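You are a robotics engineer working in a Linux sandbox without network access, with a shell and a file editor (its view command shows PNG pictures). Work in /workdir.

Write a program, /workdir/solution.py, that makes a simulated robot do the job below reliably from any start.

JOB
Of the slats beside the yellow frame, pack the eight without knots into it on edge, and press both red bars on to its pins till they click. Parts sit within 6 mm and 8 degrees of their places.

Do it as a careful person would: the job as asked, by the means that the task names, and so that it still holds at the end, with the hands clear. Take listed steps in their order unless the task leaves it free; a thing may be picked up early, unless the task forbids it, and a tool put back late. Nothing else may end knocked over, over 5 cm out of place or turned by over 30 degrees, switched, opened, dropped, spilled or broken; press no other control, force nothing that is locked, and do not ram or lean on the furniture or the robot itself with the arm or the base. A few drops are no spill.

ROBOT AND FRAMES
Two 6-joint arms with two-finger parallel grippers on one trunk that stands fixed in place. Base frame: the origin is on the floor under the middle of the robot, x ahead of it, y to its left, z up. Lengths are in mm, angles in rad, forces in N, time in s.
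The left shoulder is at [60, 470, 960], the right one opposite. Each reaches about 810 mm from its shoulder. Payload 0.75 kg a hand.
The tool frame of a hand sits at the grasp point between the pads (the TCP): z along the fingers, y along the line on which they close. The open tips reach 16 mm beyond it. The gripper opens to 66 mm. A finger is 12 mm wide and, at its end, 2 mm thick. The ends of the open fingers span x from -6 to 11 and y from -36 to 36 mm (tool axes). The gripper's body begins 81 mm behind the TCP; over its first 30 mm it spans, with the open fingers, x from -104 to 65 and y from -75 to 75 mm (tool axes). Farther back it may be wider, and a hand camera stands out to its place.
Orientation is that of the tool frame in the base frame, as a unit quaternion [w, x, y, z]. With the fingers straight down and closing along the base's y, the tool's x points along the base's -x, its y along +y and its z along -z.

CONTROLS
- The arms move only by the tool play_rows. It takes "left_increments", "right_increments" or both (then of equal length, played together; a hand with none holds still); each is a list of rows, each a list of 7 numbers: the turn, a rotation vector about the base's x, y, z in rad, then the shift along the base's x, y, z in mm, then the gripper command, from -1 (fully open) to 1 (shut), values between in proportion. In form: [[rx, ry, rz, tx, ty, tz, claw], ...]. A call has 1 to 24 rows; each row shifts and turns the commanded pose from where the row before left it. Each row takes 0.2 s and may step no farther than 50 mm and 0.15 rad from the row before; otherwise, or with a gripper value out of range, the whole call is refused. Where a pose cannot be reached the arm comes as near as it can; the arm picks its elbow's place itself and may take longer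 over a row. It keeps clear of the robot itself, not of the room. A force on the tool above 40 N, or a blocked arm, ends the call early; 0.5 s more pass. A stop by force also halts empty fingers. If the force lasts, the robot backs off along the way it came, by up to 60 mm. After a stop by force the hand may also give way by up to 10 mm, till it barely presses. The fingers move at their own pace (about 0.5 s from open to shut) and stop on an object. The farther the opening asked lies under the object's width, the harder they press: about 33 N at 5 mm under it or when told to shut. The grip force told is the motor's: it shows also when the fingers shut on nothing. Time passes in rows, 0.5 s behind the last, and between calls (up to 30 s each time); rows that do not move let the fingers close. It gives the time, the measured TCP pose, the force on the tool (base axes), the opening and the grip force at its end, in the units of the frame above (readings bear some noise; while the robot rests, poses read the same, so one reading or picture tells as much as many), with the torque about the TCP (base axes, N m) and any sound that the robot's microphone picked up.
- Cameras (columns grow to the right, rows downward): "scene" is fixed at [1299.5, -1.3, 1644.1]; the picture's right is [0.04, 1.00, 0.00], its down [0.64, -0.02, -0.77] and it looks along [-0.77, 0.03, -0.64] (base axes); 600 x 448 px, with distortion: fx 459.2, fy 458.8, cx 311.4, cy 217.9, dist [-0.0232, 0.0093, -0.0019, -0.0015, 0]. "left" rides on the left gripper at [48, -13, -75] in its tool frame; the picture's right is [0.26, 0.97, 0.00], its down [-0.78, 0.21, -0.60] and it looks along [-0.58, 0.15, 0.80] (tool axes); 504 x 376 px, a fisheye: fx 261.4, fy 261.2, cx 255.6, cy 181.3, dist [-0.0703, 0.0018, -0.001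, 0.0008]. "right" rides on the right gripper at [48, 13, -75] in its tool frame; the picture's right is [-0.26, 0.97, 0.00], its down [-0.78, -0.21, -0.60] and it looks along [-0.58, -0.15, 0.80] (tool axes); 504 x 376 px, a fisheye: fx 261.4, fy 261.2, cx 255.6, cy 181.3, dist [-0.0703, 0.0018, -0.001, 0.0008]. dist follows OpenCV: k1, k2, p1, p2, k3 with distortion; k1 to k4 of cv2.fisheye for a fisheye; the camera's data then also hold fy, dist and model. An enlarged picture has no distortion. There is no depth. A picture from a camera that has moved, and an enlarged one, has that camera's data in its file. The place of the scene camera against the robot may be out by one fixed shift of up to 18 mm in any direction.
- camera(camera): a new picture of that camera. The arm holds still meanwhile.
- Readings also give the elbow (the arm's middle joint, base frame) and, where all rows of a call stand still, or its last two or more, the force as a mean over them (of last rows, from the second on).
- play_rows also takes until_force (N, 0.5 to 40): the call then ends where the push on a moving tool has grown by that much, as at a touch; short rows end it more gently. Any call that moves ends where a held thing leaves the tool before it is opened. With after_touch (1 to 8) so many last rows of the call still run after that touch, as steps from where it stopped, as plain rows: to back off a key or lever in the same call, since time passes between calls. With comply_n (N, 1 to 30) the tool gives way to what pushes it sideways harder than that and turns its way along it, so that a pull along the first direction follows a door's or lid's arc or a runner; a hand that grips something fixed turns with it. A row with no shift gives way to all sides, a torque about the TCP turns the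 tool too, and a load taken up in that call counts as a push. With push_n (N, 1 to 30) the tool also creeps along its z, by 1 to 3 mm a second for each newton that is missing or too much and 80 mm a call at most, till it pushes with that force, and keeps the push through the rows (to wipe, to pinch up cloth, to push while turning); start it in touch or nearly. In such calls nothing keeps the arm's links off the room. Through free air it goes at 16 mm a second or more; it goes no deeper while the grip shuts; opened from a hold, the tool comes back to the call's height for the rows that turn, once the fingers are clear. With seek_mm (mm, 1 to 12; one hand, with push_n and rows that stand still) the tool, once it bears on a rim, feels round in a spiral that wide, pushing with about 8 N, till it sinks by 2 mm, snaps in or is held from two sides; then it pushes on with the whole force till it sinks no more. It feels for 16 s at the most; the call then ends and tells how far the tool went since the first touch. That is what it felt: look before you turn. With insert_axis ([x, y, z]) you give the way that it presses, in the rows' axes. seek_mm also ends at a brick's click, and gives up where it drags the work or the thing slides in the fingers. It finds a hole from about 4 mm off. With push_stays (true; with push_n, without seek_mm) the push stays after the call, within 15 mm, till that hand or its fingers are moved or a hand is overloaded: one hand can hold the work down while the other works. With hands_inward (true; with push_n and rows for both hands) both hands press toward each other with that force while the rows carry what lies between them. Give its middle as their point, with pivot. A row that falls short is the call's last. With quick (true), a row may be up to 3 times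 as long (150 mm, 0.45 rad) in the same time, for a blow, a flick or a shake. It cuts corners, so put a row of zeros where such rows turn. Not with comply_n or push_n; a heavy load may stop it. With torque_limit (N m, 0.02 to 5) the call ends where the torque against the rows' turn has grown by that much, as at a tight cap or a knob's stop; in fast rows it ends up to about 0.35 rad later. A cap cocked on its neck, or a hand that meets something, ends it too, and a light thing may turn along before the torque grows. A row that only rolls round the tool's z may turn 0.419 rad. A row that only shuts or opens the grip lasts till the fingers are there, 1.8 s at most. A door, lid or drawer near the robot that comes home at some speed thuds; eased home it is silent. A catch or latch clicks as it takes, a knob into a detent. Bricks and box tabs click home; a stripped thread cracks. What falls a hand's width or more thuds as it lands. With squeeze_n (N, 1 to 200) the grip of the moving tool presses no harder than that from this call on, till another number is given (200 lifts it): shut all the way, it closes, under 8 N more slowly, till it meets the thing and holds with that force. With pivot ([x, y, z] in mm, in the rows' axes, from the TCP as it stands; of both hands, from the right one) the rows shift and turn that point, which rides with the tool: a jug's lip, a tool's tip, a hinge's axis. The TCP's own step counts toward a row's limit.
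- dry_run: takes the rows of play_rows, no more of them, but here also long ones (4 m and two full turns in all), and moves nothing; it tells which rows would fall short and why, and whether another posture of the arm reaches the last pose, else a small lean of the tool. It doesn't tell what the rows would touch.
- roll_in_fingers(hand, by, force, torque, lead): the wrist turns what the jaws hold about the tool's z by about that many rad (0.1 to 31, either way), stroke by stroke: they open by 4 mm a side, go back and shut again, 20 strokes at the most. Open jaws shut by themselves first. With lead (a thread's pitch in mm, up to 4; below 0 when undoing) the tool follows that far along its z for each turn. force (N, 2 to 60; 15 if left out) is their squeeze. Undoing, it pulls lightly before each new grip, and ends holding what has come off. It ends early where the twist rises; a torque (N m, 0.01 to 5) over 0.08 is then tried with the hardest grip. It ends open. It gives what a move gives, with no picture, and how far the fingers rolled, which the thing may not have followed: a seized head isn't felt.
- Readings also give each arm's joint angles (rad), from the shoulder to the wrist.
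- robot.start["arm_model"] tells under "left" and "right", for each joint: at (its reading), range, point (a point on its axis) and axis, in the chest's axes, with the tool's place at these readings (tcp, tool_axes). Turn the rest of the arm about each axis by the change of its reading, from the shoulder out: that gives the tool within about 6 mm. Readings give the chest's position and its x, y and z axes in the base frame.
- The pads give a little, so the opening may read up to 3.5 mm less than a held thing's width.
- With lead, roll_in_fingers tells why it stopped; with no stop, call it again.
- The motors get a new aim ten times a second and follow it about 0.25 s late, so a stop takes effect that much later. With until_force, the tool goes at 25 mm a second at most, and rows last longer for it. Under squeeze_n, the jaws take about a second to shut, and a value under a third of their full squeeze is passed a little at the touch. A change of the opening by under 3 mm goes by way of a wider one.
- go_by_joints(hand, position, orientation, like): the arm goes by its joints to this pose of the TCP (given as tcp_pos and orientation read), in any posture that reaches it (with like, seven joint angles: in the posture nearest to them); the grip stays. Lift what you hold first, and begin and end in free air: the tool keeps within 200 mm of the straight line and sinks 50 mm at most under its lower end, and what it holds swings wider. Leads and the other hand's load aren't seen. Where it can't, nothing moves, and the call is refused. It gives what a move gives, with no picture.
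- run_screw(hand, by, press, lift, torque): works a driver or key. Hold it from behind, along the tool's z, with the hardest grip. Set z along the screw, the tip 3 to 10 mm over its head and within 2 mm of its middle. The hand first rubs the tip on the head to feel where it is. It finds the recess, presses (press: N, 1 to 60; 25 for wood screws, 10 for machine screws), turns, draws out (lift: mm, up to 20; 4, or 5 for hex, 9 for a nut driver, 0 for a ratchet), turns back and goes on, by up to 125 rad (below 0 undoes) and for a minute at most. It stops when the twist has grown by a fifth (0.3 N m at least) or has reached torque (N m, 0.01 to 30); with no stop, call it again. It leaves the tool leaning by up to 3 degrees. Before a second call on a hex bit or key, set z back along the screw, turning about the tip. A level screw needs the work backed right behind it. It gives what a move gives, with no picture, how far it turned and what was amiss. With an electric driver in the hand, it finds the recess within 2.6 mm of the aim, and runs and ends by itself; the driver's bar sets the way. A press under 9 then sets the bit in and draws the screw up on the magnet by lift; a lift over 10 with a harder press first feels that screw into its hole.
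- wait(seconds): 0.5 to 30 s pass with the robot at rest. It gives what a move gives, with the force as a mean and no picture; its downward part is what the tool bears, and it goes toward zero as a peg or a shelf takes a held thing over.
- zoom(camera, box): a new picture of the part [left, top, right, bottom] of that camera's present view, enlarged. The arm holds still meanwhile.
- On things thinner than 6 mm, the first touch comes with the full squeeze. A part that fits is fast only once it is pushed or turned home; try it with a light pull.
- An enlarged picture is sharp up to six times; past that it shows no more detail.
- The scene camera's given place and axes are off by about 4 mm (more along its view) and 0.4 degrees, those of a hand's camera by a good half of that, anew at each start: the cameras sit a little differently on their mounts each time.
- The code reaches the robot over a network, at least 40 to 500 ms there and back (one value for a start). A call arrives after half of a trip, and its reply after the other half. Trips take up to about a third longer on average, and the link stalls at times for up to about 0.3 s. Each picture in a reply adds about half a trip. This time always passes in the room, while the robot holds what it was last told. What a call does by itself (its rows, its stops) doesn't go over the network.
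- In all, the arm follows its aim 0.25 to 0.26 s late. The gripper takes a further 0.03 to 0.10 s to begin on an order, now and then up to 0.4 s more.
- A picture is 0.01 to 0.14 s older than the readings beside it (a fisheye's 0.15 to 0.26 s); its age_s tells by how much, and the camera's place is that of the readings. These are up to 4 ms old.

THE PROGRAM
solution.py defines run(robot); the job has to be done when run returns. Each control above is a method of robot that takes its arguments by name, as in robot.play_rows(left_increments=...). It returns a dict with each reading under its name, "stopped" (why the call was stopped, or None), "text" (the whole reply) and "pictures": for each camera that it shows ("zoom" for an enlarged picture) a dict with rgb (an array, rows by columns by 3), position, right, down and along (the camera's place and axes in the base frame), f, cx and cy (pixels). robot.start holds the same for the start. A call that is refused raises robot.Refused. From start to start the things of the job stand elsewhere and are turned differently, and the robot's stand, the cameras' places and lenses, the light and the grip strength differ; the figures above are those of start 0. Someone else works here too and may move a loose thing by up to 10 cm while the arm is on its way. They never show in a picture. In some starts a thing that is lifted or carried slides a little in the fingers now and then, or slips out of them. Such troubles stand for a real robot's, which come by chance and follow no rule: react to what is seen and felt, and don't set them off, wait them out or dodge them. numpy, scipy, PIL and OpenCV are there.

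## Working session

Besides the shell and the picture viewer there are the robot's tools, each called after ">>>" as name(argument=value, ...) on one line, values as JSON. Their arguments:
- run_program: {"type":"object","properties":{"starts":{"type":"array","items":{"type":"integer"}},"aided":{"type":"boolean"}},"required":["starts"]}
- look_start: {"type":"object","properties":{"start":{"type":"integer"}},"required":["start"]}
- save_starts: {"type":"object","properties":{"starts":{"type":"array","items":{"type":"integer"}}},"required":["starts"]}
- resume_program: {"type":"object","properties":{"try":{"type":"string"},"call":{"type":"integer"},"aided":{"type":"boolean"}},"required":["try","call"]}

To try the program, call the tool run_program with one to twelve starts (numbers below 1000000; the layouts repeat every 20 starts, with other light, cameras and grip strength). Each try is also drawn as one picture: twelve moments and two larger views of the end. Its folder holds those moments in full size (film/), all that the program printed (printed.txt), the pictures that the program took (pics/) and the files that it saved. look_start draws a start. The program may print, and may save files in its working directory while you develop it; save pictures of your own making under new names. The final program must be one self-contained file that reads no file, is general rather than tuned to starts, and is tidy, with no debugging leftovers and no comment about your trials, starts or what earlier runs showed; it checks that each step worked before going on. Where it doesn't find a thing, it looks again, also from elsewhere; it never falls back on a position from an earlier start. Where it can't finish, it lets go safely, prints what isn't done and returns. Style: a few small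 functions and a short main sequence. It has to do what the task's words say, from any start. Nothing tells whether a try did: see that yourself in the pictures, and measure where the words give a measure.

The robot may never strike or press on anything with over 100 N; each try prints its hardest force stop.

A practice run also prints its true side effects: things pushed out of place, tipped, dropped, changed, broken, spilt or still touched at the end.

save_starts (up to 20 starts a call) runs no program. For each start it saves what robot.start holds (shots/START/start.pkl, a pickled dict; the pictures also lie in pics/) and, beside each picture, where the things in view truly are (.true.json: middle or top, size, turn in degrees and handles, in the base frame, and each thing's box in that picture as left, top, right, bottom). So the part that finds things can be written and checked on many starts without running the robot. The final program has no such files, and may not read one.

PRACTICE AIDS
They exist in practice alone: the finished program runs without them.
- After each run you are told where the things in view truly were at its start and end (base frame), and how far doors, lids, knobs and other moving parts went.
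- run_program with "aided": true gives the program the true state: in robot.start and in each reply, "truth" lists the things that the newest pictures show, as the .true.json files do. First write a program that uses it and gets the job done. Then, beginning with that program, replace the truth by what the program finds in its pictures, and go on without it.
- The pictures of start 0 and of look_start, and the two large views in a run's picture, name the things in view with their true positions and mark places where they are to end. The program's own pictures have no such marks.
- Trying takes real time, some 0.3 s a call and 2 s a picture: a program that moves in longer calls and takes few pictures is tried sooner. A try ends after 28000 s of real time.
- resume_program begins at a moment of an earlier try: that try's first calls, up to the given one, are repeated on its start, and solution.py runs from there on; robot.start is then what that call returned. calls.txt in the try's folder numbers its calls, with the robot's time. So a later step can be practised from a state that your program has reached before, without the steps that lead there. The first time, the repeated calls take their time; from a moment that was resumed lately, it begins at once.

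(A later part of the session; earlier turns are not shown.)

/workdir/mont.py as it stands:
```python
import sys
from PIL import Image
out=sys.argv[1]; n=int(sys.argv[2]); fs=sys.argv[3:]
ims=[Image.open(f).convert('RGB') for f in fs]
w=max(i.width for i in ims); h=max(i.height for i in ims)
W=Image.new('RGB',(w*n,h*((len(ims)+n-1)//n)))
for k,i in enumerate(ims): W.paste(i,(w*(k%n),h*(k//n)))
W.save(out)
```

View /workdir/runs/011_start1/film.png

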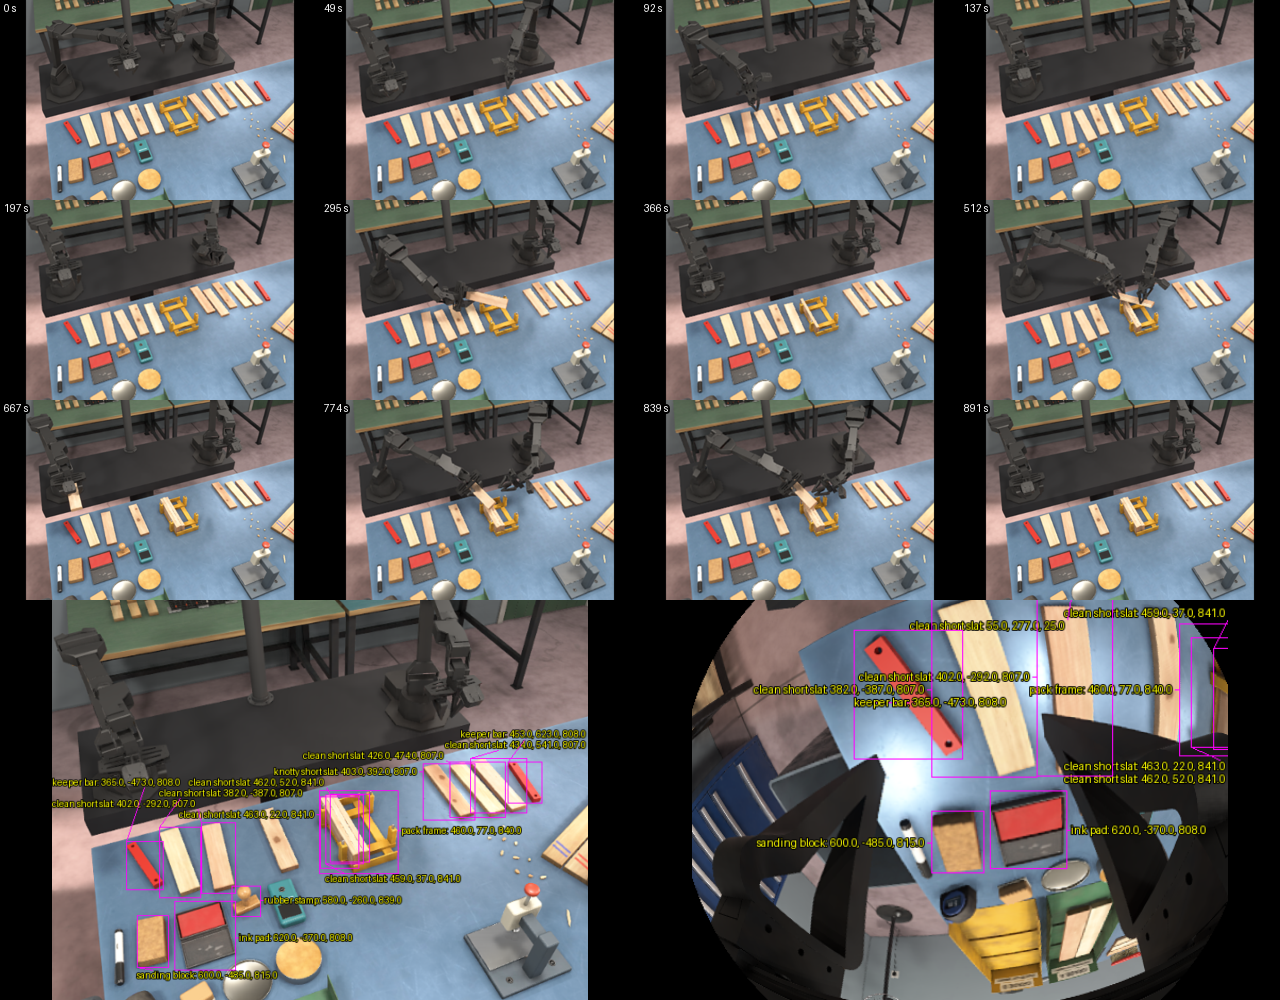

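```bash
cd /workdir && grep -E "look.*(hand_over|pack)|==|shut|TROUBLE" runs/011_start1/log.txt | awk '$1>=108' | sed -E 's/cam \[[^]]*\]//; s/frame\[.*//' | cut -c1-150; python mont.py pics/a.png 1 runs/011_start1/look038.jpg runs/011_start1/look041.jpg
```

```text
 109  248.6   shut l 49.5 32.9 [-0.  -0.1 -0.   0.2 -0.  -0.3]
 110  250.4 == hand_over 0 left right
 118  271.4 look013 hand_over r 0.79/133 0.96/50 0.63/133  slat[ 0.6 -0.6 -0.1 -0.6 -0.2  1.4]
 121  275.3 look014 hand_over r 0.96/83 0.67/118  slat[ 0.3  0.1 -0.1  0.3 -0.   0.1]
 123  278.8   shut r 49.1 33.1 [ 0.  -0.  -0.   0.2  0.1  0.1]
 127  289.8 == draw_frame_near 0
 127  289.8 == hand_over 0 right left
 132  299.2 look015 hand_over l 0.90/172 0.90/60 0.95/118  slat[ 0.1  0.1  0.2  0.6 -0.  -1.8]
 135  303.2 look016 hand_over l 0.94/128 0.97/116  slat[-0.   0.1 -0.  -0.2  0.1  0.2]
 141  310.7   shut l 14.2 33.6 [ 0.1 -0.6 -0.5  0.2  0.2  0.1]
 150  334.7 look017 pack l 1.00/42 0.91/124 0.83/246 0.86/480  slat[-0.1  3.4  0.1  2.3  0.1  4.7] 
 156  342.3 look018 pack l 1.00/41 0.96/104 0.82/177 0.89/417  slat[-0.1  0.8  0.   0.6  0.   0.8] 
 167  355.3 look019 pack l 0.93/116 0.97/105 0.90/326 0.94/455  slat[ 0.3 -0.1 -0.1  1.4  0.2  0.3] 
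 169  366.3 == pack 1
 169  366.3 == pick 1 right
 179  385.8   shut r 49.2 33.0 [ 0.1  0.2 -0.  -0.1 -0.  -0.4]
 180  387.6 == hand_over 1 right left
 185  397.2 look022 hand_over l 0.94/127 0.96/48 0.86/182  slat[ 0.1 -0.4 -0.2 -0.3 -0.3 -0.4]
 189  402.0 look023 hand_over l 0.96/126 0.86/182  slat[ 0.   0.1  0.  -0.1  0.   0.4]
 192  406.5   shut l 14.3 32.5 [ 0.  -0.1  0.   0.3  0.1 -0.7]
 200  430.4 look024 pack l 0.92/39 0.98/125 0.87/215 0.90/404  slat[-0.   0.9  0.1  0.3 -0.3  4. ] 
 205  436.4 look025 pack l 0.98/41 0.95/66 0.78/128 0.85/385  slat[ 0.   0.4  0.1 -0.3  0.1  0.5] 
 213  446.0 look026 pack l 0.98/84 1.00/71 0.87/233 0.92/439  slat[-0.1 -0.  -0.4 -1.1  0.2  0.7] 
 215  456.7 == pack 2
 215  456.7 == pick 2 left
 228  478.4   shut l 49.2 33.0 [ 0.   0.   0.  -0.1  0.1 -0.3]
 229  480.2 == hand_over 2 left right
 238  505.0 look029 hand_over r 0.78/138 0.65/65 0.24/143  slat[ 0.1 -2.9  0.2 -1.4  0.1  2.7]
 241  509.0 look030 hand_over r 0.74/119 0.94/136  slat[ 0.7 -1.4 -0.   0.1 -0.   2.5]
 243  513.2   shut r 49.1 33.2 [ 0.1 -0.1  0.1  0.6  0.1 -0.2]
 246  521.8 == hand_over 2 right left
 254  546.2 look031 hand_over l 0.93/170 0.89/56 0.93/120  slat[ 0.7  0.6  0.1  1.8 -0.3 -1.2]
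 257  549.8 look032 hand_over l 0.89/127 0.93/116  slat[ 0.1  0.1  0.  -0.1  0.   0. ]
 263  557.2   shut l 14.3 32.8 [ 0.   0.  -0.  -0.1  0.1  0.1]
 271  579.3 look033 pack l 0.81/36 0.98/124 0.86/184 0.92/370  slat[ 0.4  2.3  0.1  2.4 -0.3  4.2] 
 276  585.3 look034 pack l 0.97/39 0.98/60 0.76/116 0.86/342  slat[ 0.   0.3  0.1 -0.4 -0.   1.4] 
 287  598.2 look035 pack l 0.98/66 1.00/66 0.92/225 0.93/403  slat[-0.1  0.   0.1  1.4 -0.1  0.1] 
 289  609.2 == pack 3
 289  609.2 == pick 3 right
 302  632.0   shut r 49.1 32.9 [-0.2 -0.1 -0.   0.2 -0.3 -0.4]
 303  633.8 == hand_over 3 right left
 308  643.5 look038 hand_over l 0.42/119 0.81/62 0.70/218  slat[0. 0. 0. 0. 0. 0.]
 308  643.5 TROUBLE hand_over a part is not where it was expected
 325  666.9 == pack 3
 325  666.9 == hand_over 3 right left
 331  705.9 look039 hand_over l 0.82/40 0.72/57 0.69/216  slat[-0.2 -3.3 -0.1  0.5 -0.   5.5]
 334  710.8 look040 hand_over l 0.40/129 0.62/218  slat[0. 0. 0. 0. 0. 0.]
 334  710.8 TROUBLE hand_over a part is not where it was expected
 351  733.8 == pack 3
 351  733.8 == hand_over 3 right left
 357  774.0 look041 hand_over l 0.24/119 0.74/65 0.67/216  slat[0. 0. 0. 0. 0. 0.]
 357  774.0 TROUBLE hand_over a part is not where it was expected
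 374  796.9 == pack 3
 374  796.9 == hand_over 3 right left
 380  834.3 look042 hand_over l 0.50/125 0.78/67 0.70/221  slat[ -0.5  -0.8  -0.1 -11.4  -0.   -0. ]
 383  839.1 look043 hand_over l 0.45/122 0.65/208  slat[-0.1 -0.4  0.   2.3  0.2  0.3]
 386  844.3   shut l 14.0 32.8 [-0.1 -0.4 -0.1  0.4  0.   0.1]
 392  865.1 TROUBLE pack a part slipped out of the left hand
```

View /workdir/pics/a.png

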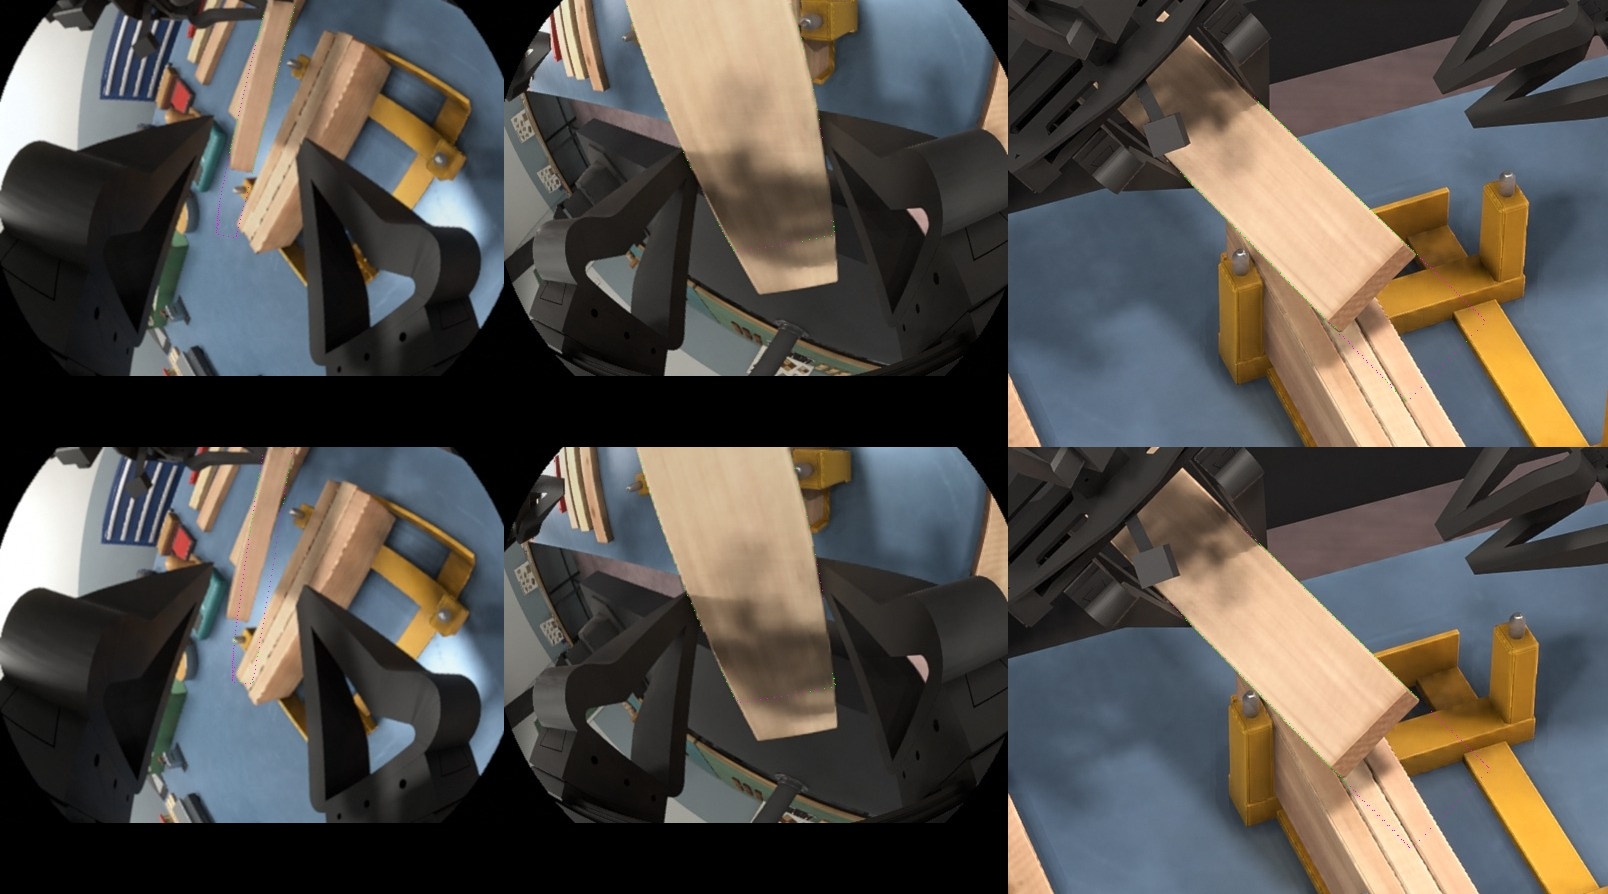

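```bash
cd /workdir && awk '$1>=289 && $1<=309' runs/011_start1/log.txt | cut -c1-330; python mont.py pics/a.png 2 runs/011_start1/look036.jpg runs/011_start1/look037.jpg; for s in 13 5 16; do grep -E "look.*(hand_over|pack)" runs/011_start$s/log.txt | sed -E 's/.*look([0-9]+) ([a-z_]+).*slat\[([^]]*)\].*/\1 \2 \3/' | awk '($4^2>1.5||$6^2+$8^2>5){printf "%s %s %s/%s/%s; ", $1,$2,$4,$6,$8}'; echo; done
```

```text
 289  609.2 == pack 3
 289  609.2 == pick 3 right
 293  620.6 look036 pick r 0.81/102 0.99/166 cam [ 0.1  0.2  0.1 -0.9  0.9  1.3] slat[ 0.  -0.1  0.   0.1  0.1 -0.5]
 294  623.2   move r [ 0.1 -0.2 -0.1  0.9 -0.3  0.1] F [0.6 1.8 2.9] w 59.2
 296  623.2 look037 pick r 0.85/110 0.61/144 cam [ -0.3  -0.2  -1.7   1.4 -14.1   3. ] slat[ 0.1  0.   1.6 -3.1 14.9 -1.1]
 300  629.0   settle r 4 [ 0.   0.2 -0.1  0.3  0.5 -0.2]
 301  630.8   move r [ 0.1 -0.1 -0.1  0.6 -0.2  0.6] F [2.2 1.  2.5] w 59.2
 302  632.0   shut r 49.1 32.9 [-0.2 -0.1 -0.   0.2 -0.3 -0.4]
 303  633.8   move r [ 0.2 -0.1 -0.1 -0.2 -0.  -0.1] F [ 1.5  0.  -5.7] w 49.1
 303  633.8 == hand_over 3 right left
 308  643.5 look038 hand_over l 0.42/119 0.81/62 0.70/218 cam [-0.5 -0.5  0.5 -8.   0.3 -4.2] slat[0. 0. 0. 0. 0. 0.]
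 308  643.5 TROUBLE hand_over a part is not where it was expected
 309  643.5    truth cle[463.0, 22.0, 841.0]/1.0/90 cle[462.0, 52.0, 841.0]/1.0/90 cle[426.0, 474.0, 807.0]/1.0/0 cle[434.0, 541.0, 807.0]/0.0/0 cle[459.0, 37.0, 841.0]/-179.0/90 cle[363.0, 14.0, 915.0]/14.0/31 cle[402.0, -292.0, 807.0]/-3.0/0 cle[382.0, -387.0, 807.0]/5.0/0 kee[453.0, 623.0, 808.0]/171.0/0 kee[365.0, -473.0, 80
028 hand_over -0.1/6.3/-0.4; 035 hand_over -0.4/-2./1.4; 039 pack -0.8/-1.9/1.2; 053 hand_over 0.2/2.3/-2.; 
012 hand_over -0.9/-3.4/0.5; 039 pack 0.7/-2.4/-1.1; 067 hand_over 0.2/-3.1/-1.2; 
016 pack -0.1/3./0.2; 023 pack 0.9/-2.6/3.7; 025 pack 0.1/2.2/-0.4; 037 hand_over -2.3/-3.6/1.3; 039 pack 0.3/-1.9/1.6; 044 hand_over 0.1/-2.3/1.7; 046 pack 2.3/0.9/3.4; 057 pack 3./0./3.3; 062 hand_over -3.1/-0.8/3.5; 069 hand_over 0./-4.2/-1.4; 
```

View /workdir/pics/a.png

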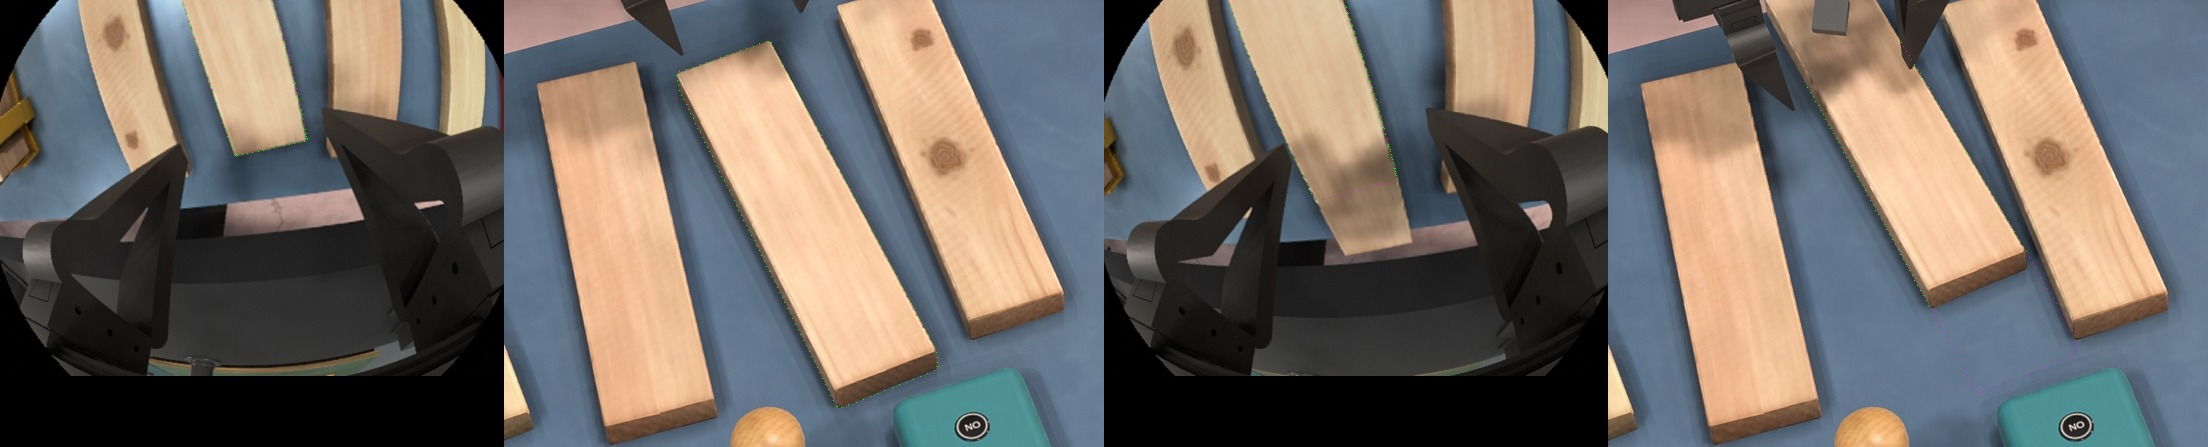

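```bash
cd /workdir && awk '$1>=398 && $1<=419' runs/011_start13/log.txt | cut -c1-250; echo; grep -A2 -E "look.* clip" runs/011_start5/log.txt | grep look | cut -c1-200 | head -5;  grep -E "look.* clip" runs/011_start16/log.txt | cut -c1-200 | head -2; ls runs/011_start13/look0[45]*.jpg | tail -12 | tr '\n' ' '
```

```text
 403  908.5 look055 pack r 1.00/39 0.94/145 0.96/165 0.93/284 cam [-0.3 -0.1  0.5 -0.1  1.3 -0.8] slat[ 0.3 -0.5  0.  -1.2  0.2  0.7] frame[-0.  0.  0. -0.  0. -0.]
 403  908.5      in frame [ -3.7 -30.1 111.2] [ 2.9  1.  -0.5]
 403  908.5      truth [ 2. 55. 41.]0/90 [-1.7 40.  41. ]0/90 [-0.4 25.  41. ]0/90 [-0.2 10.  41. ]0/90 [ 1.1 -5.  41. ]0/90 [ -4.5 -29.1 111. ]0/92
 405  912.8   settle r 2 [-0.5  0.4 -0.5 -1.  -1.2 -3.6]
 406  914.6   move r [-0.2  0.4 -0.6 -1.3 -0.4 -2.4] F [1.4 0.9 2.5] w 14.3
 408  914.6 look056 pack r 1.00/37 0.96/123 0.96/129 0.93/275 cam [ 0.  -0.   0.3 -0.4 -0.6  0.1] slat[-0.  -0.3 -0.   0.1  0.  -0.7] frame[-0.  -0.  -0.  -0.  -0.1  0. ]
 408  914.6      in frame [ -1.2 -29.3  65.1] [ 2.7  0.7 -0.6]
 408  914.6      truth [ 2. 55. 41.]0/90 [-1.7 40.  41. ]0/90 [-0.4 25.  41. ]0/90 [-0.2 10.  41. ]0/90 [ 1.1 -5.  41. ]0/90 [ -1.5 -29.   65. ]0/92
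 413  921.8   settle r 5 [-0.  -0.1  0.2 -0.5  0.5  0.1]
 414  923.5   move r [-0.5 -0.1 -0.4  0.8 -2.9 -1. ] F [-11.4 -10.7  -0.6] w 14.3
 415  925.2   open r 24.3 [-0.3 -0.1 -0.2  1.7 -2.5  0.2]
 416  927.5   move r [ 0.  -0.3 -0.1 -1.8  2.1  0.7] F [ 1.4  0.6 -5.2] w 24.3
 417  929.4   open r 65.5 [ 0.1  0.  -0.  -0.1  0.4  0.2]
 419  929.4 look057 pack r 0.59/110 0.77/124 0.17/295 0.89/271 cam [  1.5  -0.2  -0.1 -10.4  -2.1   6. ] slat[0. 0. 0. 0. 0. 0.] frame[0. 0. 0. 0. 0. 0.]
 419  929.4      in frame [  0.  -20.5  40. ] [-0.  0.  0.]
 419  929.4      truth [ 1. 55. 41.]0/90 [-1.7 40.  41. ]0/90 [-0.4 25.  41. ]0/90 [-0.2 10.  41. ]0/90 [ 2.1 -5.  41. ]0/90 [  0.7 -39.   39. ]0/134
 419  929.4 TROUBLE pack a part is not where it was expected

 550 1145.9 look078 clip l 1.00/71 0.99/72 0.57/28 0.91/195 cam [ 0.1 -0.1 -0.  -1.8 -0.3  0.2] bar[-0.1 -0.1 -0.1  1.4 -0.   0.8] frame[ 0. -0. -0.  0.  0.  0.]
 556 1152.2 look079 clip l 1.00/70 1.00/67 0.57/23 0.94/187 cam [ 0.1 -0.  -0.  -0.1 -0.2  0.1] bar[-0.1 -0.  -0.1  0.   0.   0.1] frame[ 0. -0.  0.  0.  0.  0.]
 567 1165.8 look080 clip l 1.00/125 0.97/66 0.47/26 0.97/175 cam [ 0.1  0.1 -0.2 -0.7  0.2 -0.1] bar[-0.1  0.1  0.1 -0.2 -0.8  0. ] frame[ 0. -0.  0. -0.  0.  0.]
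 605 1249.5 look085 clip l 1.00/67 1.00/84 0.00/0 0.95/192 cam [ 0.5  0.2  0.   0.9 -0.7  0. ] bar[0. 0. 0. 0. 0. 0.] frame[0. 0. 0. 0. 0. 0.]
 626 1299.4 look086 clip l 0.97/67 1.00/84 0.00/7 0.96/192 cam [ 0.4  0.2 -0.   1.2 -0.6  0.1] bar[0. 0. 0. 0. 0. 0.] frame[0. 0. 0. 0. 0. 0.]
 607 1228.3 look080 clip r 0.99/75 0.98/83 0.43/25 0.89/155 cam [-0.   0.4  0.1  1.1  0.3  1.9] bar[0. 0. 0. 0. 0. 0.] frame[0. 0. 0. 0. 0. 0.]
 628 1280.3 look081 clip r 0.99/77 0.96/84 0.40/25 0.90/154 cam [-0.   0.7  0.1  1.5  0.3  3.2] bar[0. 0. 0. 0. 0. 0.] frame[0. 0. 0. 0. 0. 0.]
runs/011_start13/look048.jpg runs/011_start13/look049.jpg runs/011_start13/look050.jpg runs/011_start13/look051.jpg runs/011_start13/look052.jpg runs/011_start13/look053.jpg runs/011_start13/look054.jpg runs/011_start13/look055.jpg runs/011_start13/look056.jpg runs/011_start13/look057.jpg runs/011_start13/look058.jpg runs/011_start13/look059.jpg 
```

```bash
cd /workdir && for s in 5 16; do awk '/== pack 7/{f=1} /== clip/{f=0} f' runs/011_start$s/log.txt | awk '/look.* pack/{g=1} g' | sed -E 's/truth.*(\[[^]]*\][^[]*\[[^]]*\][^[]*)$/truth \1/; s/cam \[[^]]*\]//; s/frame\[.*//' | cut -c1-140; done
```

```text
 508 1075.7 look069 pack l 0.97/39 0.82/144 0.69/35 0.95/240  slat[-0.5  0.6  0.   0.2 -0.1 -1.1] 
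 508 1075.7      in frame [ -1.5  47.  119.3] [18.4 -0.5 -0. ]
 508 1075.7      truth [-0.8 36.2 41. ]0/90 [ -1.9  47.3 118. ]-1/71
 509 1079.3   settle l 1 [-0.1  0.3  0.2 -1.  -0.  -2.3]
 511 1079.3 look070 pack l 1.00/39 0.82/144 0.66/44 0.95/238  slat[-0.   0.   0.   0.1  0.  -0.2] 
 511 1079.3      in frame [-1.  45.7 96.7] [18.9  0.3  0.2]
 511 1079.3      truth [-0.8 36.2 41. ]0/90 [-1.  46.3 96. ]0/71
 512 1081.3   settle l 1 [-0.1  0.2  0.2 -0.6 -0.7 -1.3]
 513 1083.1   move l [-0.1  0.1  0.3  0.2 -0.9  0.8] F [ 0.6 -1.   2.2] w 14.4
 515 1083.1 look071 pack l 1.00/33 0.92/132 0.67/46 0.95/235  slat[-0. -0.  0.  0. -0.  0.] 
 515 1083.1      in frame [ 0.1 46.6 85.6] [18.8  0.1  0.3]
 515 1083.1      truth [-0.8 36.2 41. ]0/90 [ 0.1 47.2 85. ]0/71
 516 1086.2   move l [ 0.3  0.1  0.3  0.7  2.2 -1.5] F [-6.6  7.9 -1.1] w 14.4
 518 1086.2 look072 pack l 0.97/39 0.78/132 0.69/51 0.94/236  slat[-0.   0.   0.  -0.1 -0.  -0.1] 
 518 1086.2      in frame [ 0.7 44.  83.6] [19.1  0.1  0.3]
 518 1086.2      truth [-0.8 36.2 41. ]0/90 [ 0.9 45.1 83. ]0/70
 519 1091.3   move l [ 0.7  0.   0.4  1.2  1.  -1.1] F [ 8.8 -6.8 -1.9] w 14.4
 521 1091.3 look073 pack l 0.97/39 0.90/121 0.81/48 0.93/237  slat[-0.1 -0.3 -0.   0.1 -0.   0.7] 
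 521 1091.3      in frame [ 1.3 48.8 76.5] [9.1 0.3 0.4]
 521 1091.3      truth [-0.8 36.2 41. ]0/90 [ 1.3 49.1 76. ]0/80
 522 1095.8   move l [ 0.5  0.1  0.4 -0.5 -0.5 -0.7] F [ 7.8 -5.9 -3.1] w 14.4
 524 1095.8 look074 pack l 1.00/39 0.88/101 0.89/75 0.93/207  slat[-0.1 -0.2 -0.  -0.1 -0.  -0.1] 
 524 1095.8      in frame [-0.7 51.4 55.4] [0.4 0.2 0.3]
 524 1095.8      truth [-0.8 36.2 41. ]0/90 [-0.5 51.2 55. ]0/89
 525 1098.2   open l 24.3 [-0.3 -0.2 -0.1  0.2 -0.6  0.7]
 526 1100.4   move l [-0.1 -0.3  0.2  1.6  1.3  0. ] F [ 1.9 -1.6 -4.1] w 24.3
 527 1102.0   open l 66.1 [ 0.  -0.2 -0.   0.9  0.3  1.1]
 529 1102.0 look075 pack l 0.94/126 0.95/66 0.93/190 0.92/207  slat[-1.6 -0.1  0.  -1.4  0.  -0.3] 
 529 1102.0      in frame [-1.4 50.5 39.7] [-1.6 -0.1  0. ]
 529 1102.0      truth [-0.8 36.2 41. ]0/90 [-0.5 51.2 41. ]0/90
 561 1155.0 look071 pack r 0.61/59 0.80/130 0.46/37 0.87/224  slat[ 0.4  0.7  0.4 -0.2  0.5 -1. ] 
 561 1155.0      in frame [ -2.5 -48.7 116.2] [-17.6  -0.6  -2.5]
 561 1155.0      truth [  3.2 -36.9  41. ]0/90 [ -1.2 -48.6 116. ]-2/72
 563 1161.3   settle r 2 [ 0.3 -0.1  0.1 -0.   1.2 -0.3]
 565 1161.3 look072 pack r 1.00/37 0.74/133 0.58/48 0.86/224  slat[ 0.   0.1 -0.   0.5  0.  -0.5] 
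 565 1161.3      in frame [  0.3 -44.   99.2] [-18.5  -0.2   0.1]
 565 1161.3      truth [  3.2 -36.9  41. ]0/90 [  1.2 -44.3  98. ]1/71
 569 1166.2   settle r 4 [ 0.4 -0.2 -0.1  0.6  1.4  0.6]
 570 1168.1   move r [ 1.  -1.1 -1.8 -0.8  0.5  2.2] F [0.7 0.8 5.3] w 14.4
 572 1168.1 look073 pack r 1.00/37 0.76/131 0.62/45 0.86/216  slat[ 0.1  0.3 -0.2  0.5 -0.1 -0.1] 
 572 1168.1      in frame [ -0.5 -46.9  86.8] [-17.6  -0.8  -1.5]
 572 1168.1      truth [  3.2 -36.9  41. ]0/90 [ -0.5 -46.5  86. ]-1/72
 573 1171.5   move r [ 0.2 -0.  -0.6  0.4 -3.  -1. ] F [-10.6 -12.6  -0.8] w 14.2
 575 1171.5 look074 pack r 0.97/38 0.77/126 0.63/51 0.85/223  slat[ 0.1  0.6 -0.1  0.1 -0.  -0.1] 
 575 1171.5      in frame [  0.8 -44.7  84.1] [-18.6  -0.4  -0.3]
 575 1171.5      truth [  3.  -35.9  41. ]0/89 [  1.3 -45.3  83. ]0/71
 576 1176.3   move r [ 0.5 -0.2 -1.5 -0.3 -2.5 -0.2] F [ 9.7  7.6 -2. ] w 14.1
 578 1176.3 look075 pack r 0.59/44 0.58/110 0.75/44 0.86/219  slat[ 0.1 -0.5 -0.1 -0.2 -0.  -0.5] 
 578 1176.3      in frame [ -0.2 -49.8  77.6] [-8.   0.4 -1.4]
 578 1176.3      truth [  3.  -35.9  41. ]0/90 [ -0.1 -49.5  77. ]0/82
 579 1180.5   move r [ 0.7  0.2 -2.  -0.2 -1.2 -1.6] F [ 8.2  6.6 -2.4] w 14.1
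 581 1180.5 look076 pack r 0.58/45 0.60/96 0.88/68 0.88/209  slat[ 0.1  0.9 -0.   0.8 -0.   0.6] 
 581 1180.5      in frame [  0.8 -52.2  53.7] [ 0.9 -0.7 -2. ]
 581 1180.5      truth [  3.  -35.9  41. ]0/90 [ -0.8 -51.6  53. ]0/90
 582 1183.0   open r 24.0 [ 0.7 -0.4 -0.7  0.4  0.6  1.9]
 583 1185.2   move r [ 0.3 -0.2 -0.1 -2.   0.9 -0.3] F [ 0.5  1.4 -5. ] w 24.0
 584 1186.7   open r 66.1 [-0.  -0.   0.3  0.5  0.7  2.1]
 586 1186.7 look077 pack r 0.66/125 0.98/41 0.51/196 0.86/219  slat[ 1.  -0.1 -0.8 -1.8 -1.9 -0.4] 
 586 1186.7      in frame [ -1.8 -52.4  39.6] [ 1.  -0.1 -0.8]
 586 1186.7      truth [  3.  -35.9  41. ]0/90 [ -0.7 -52.6  41. ]0/90
```

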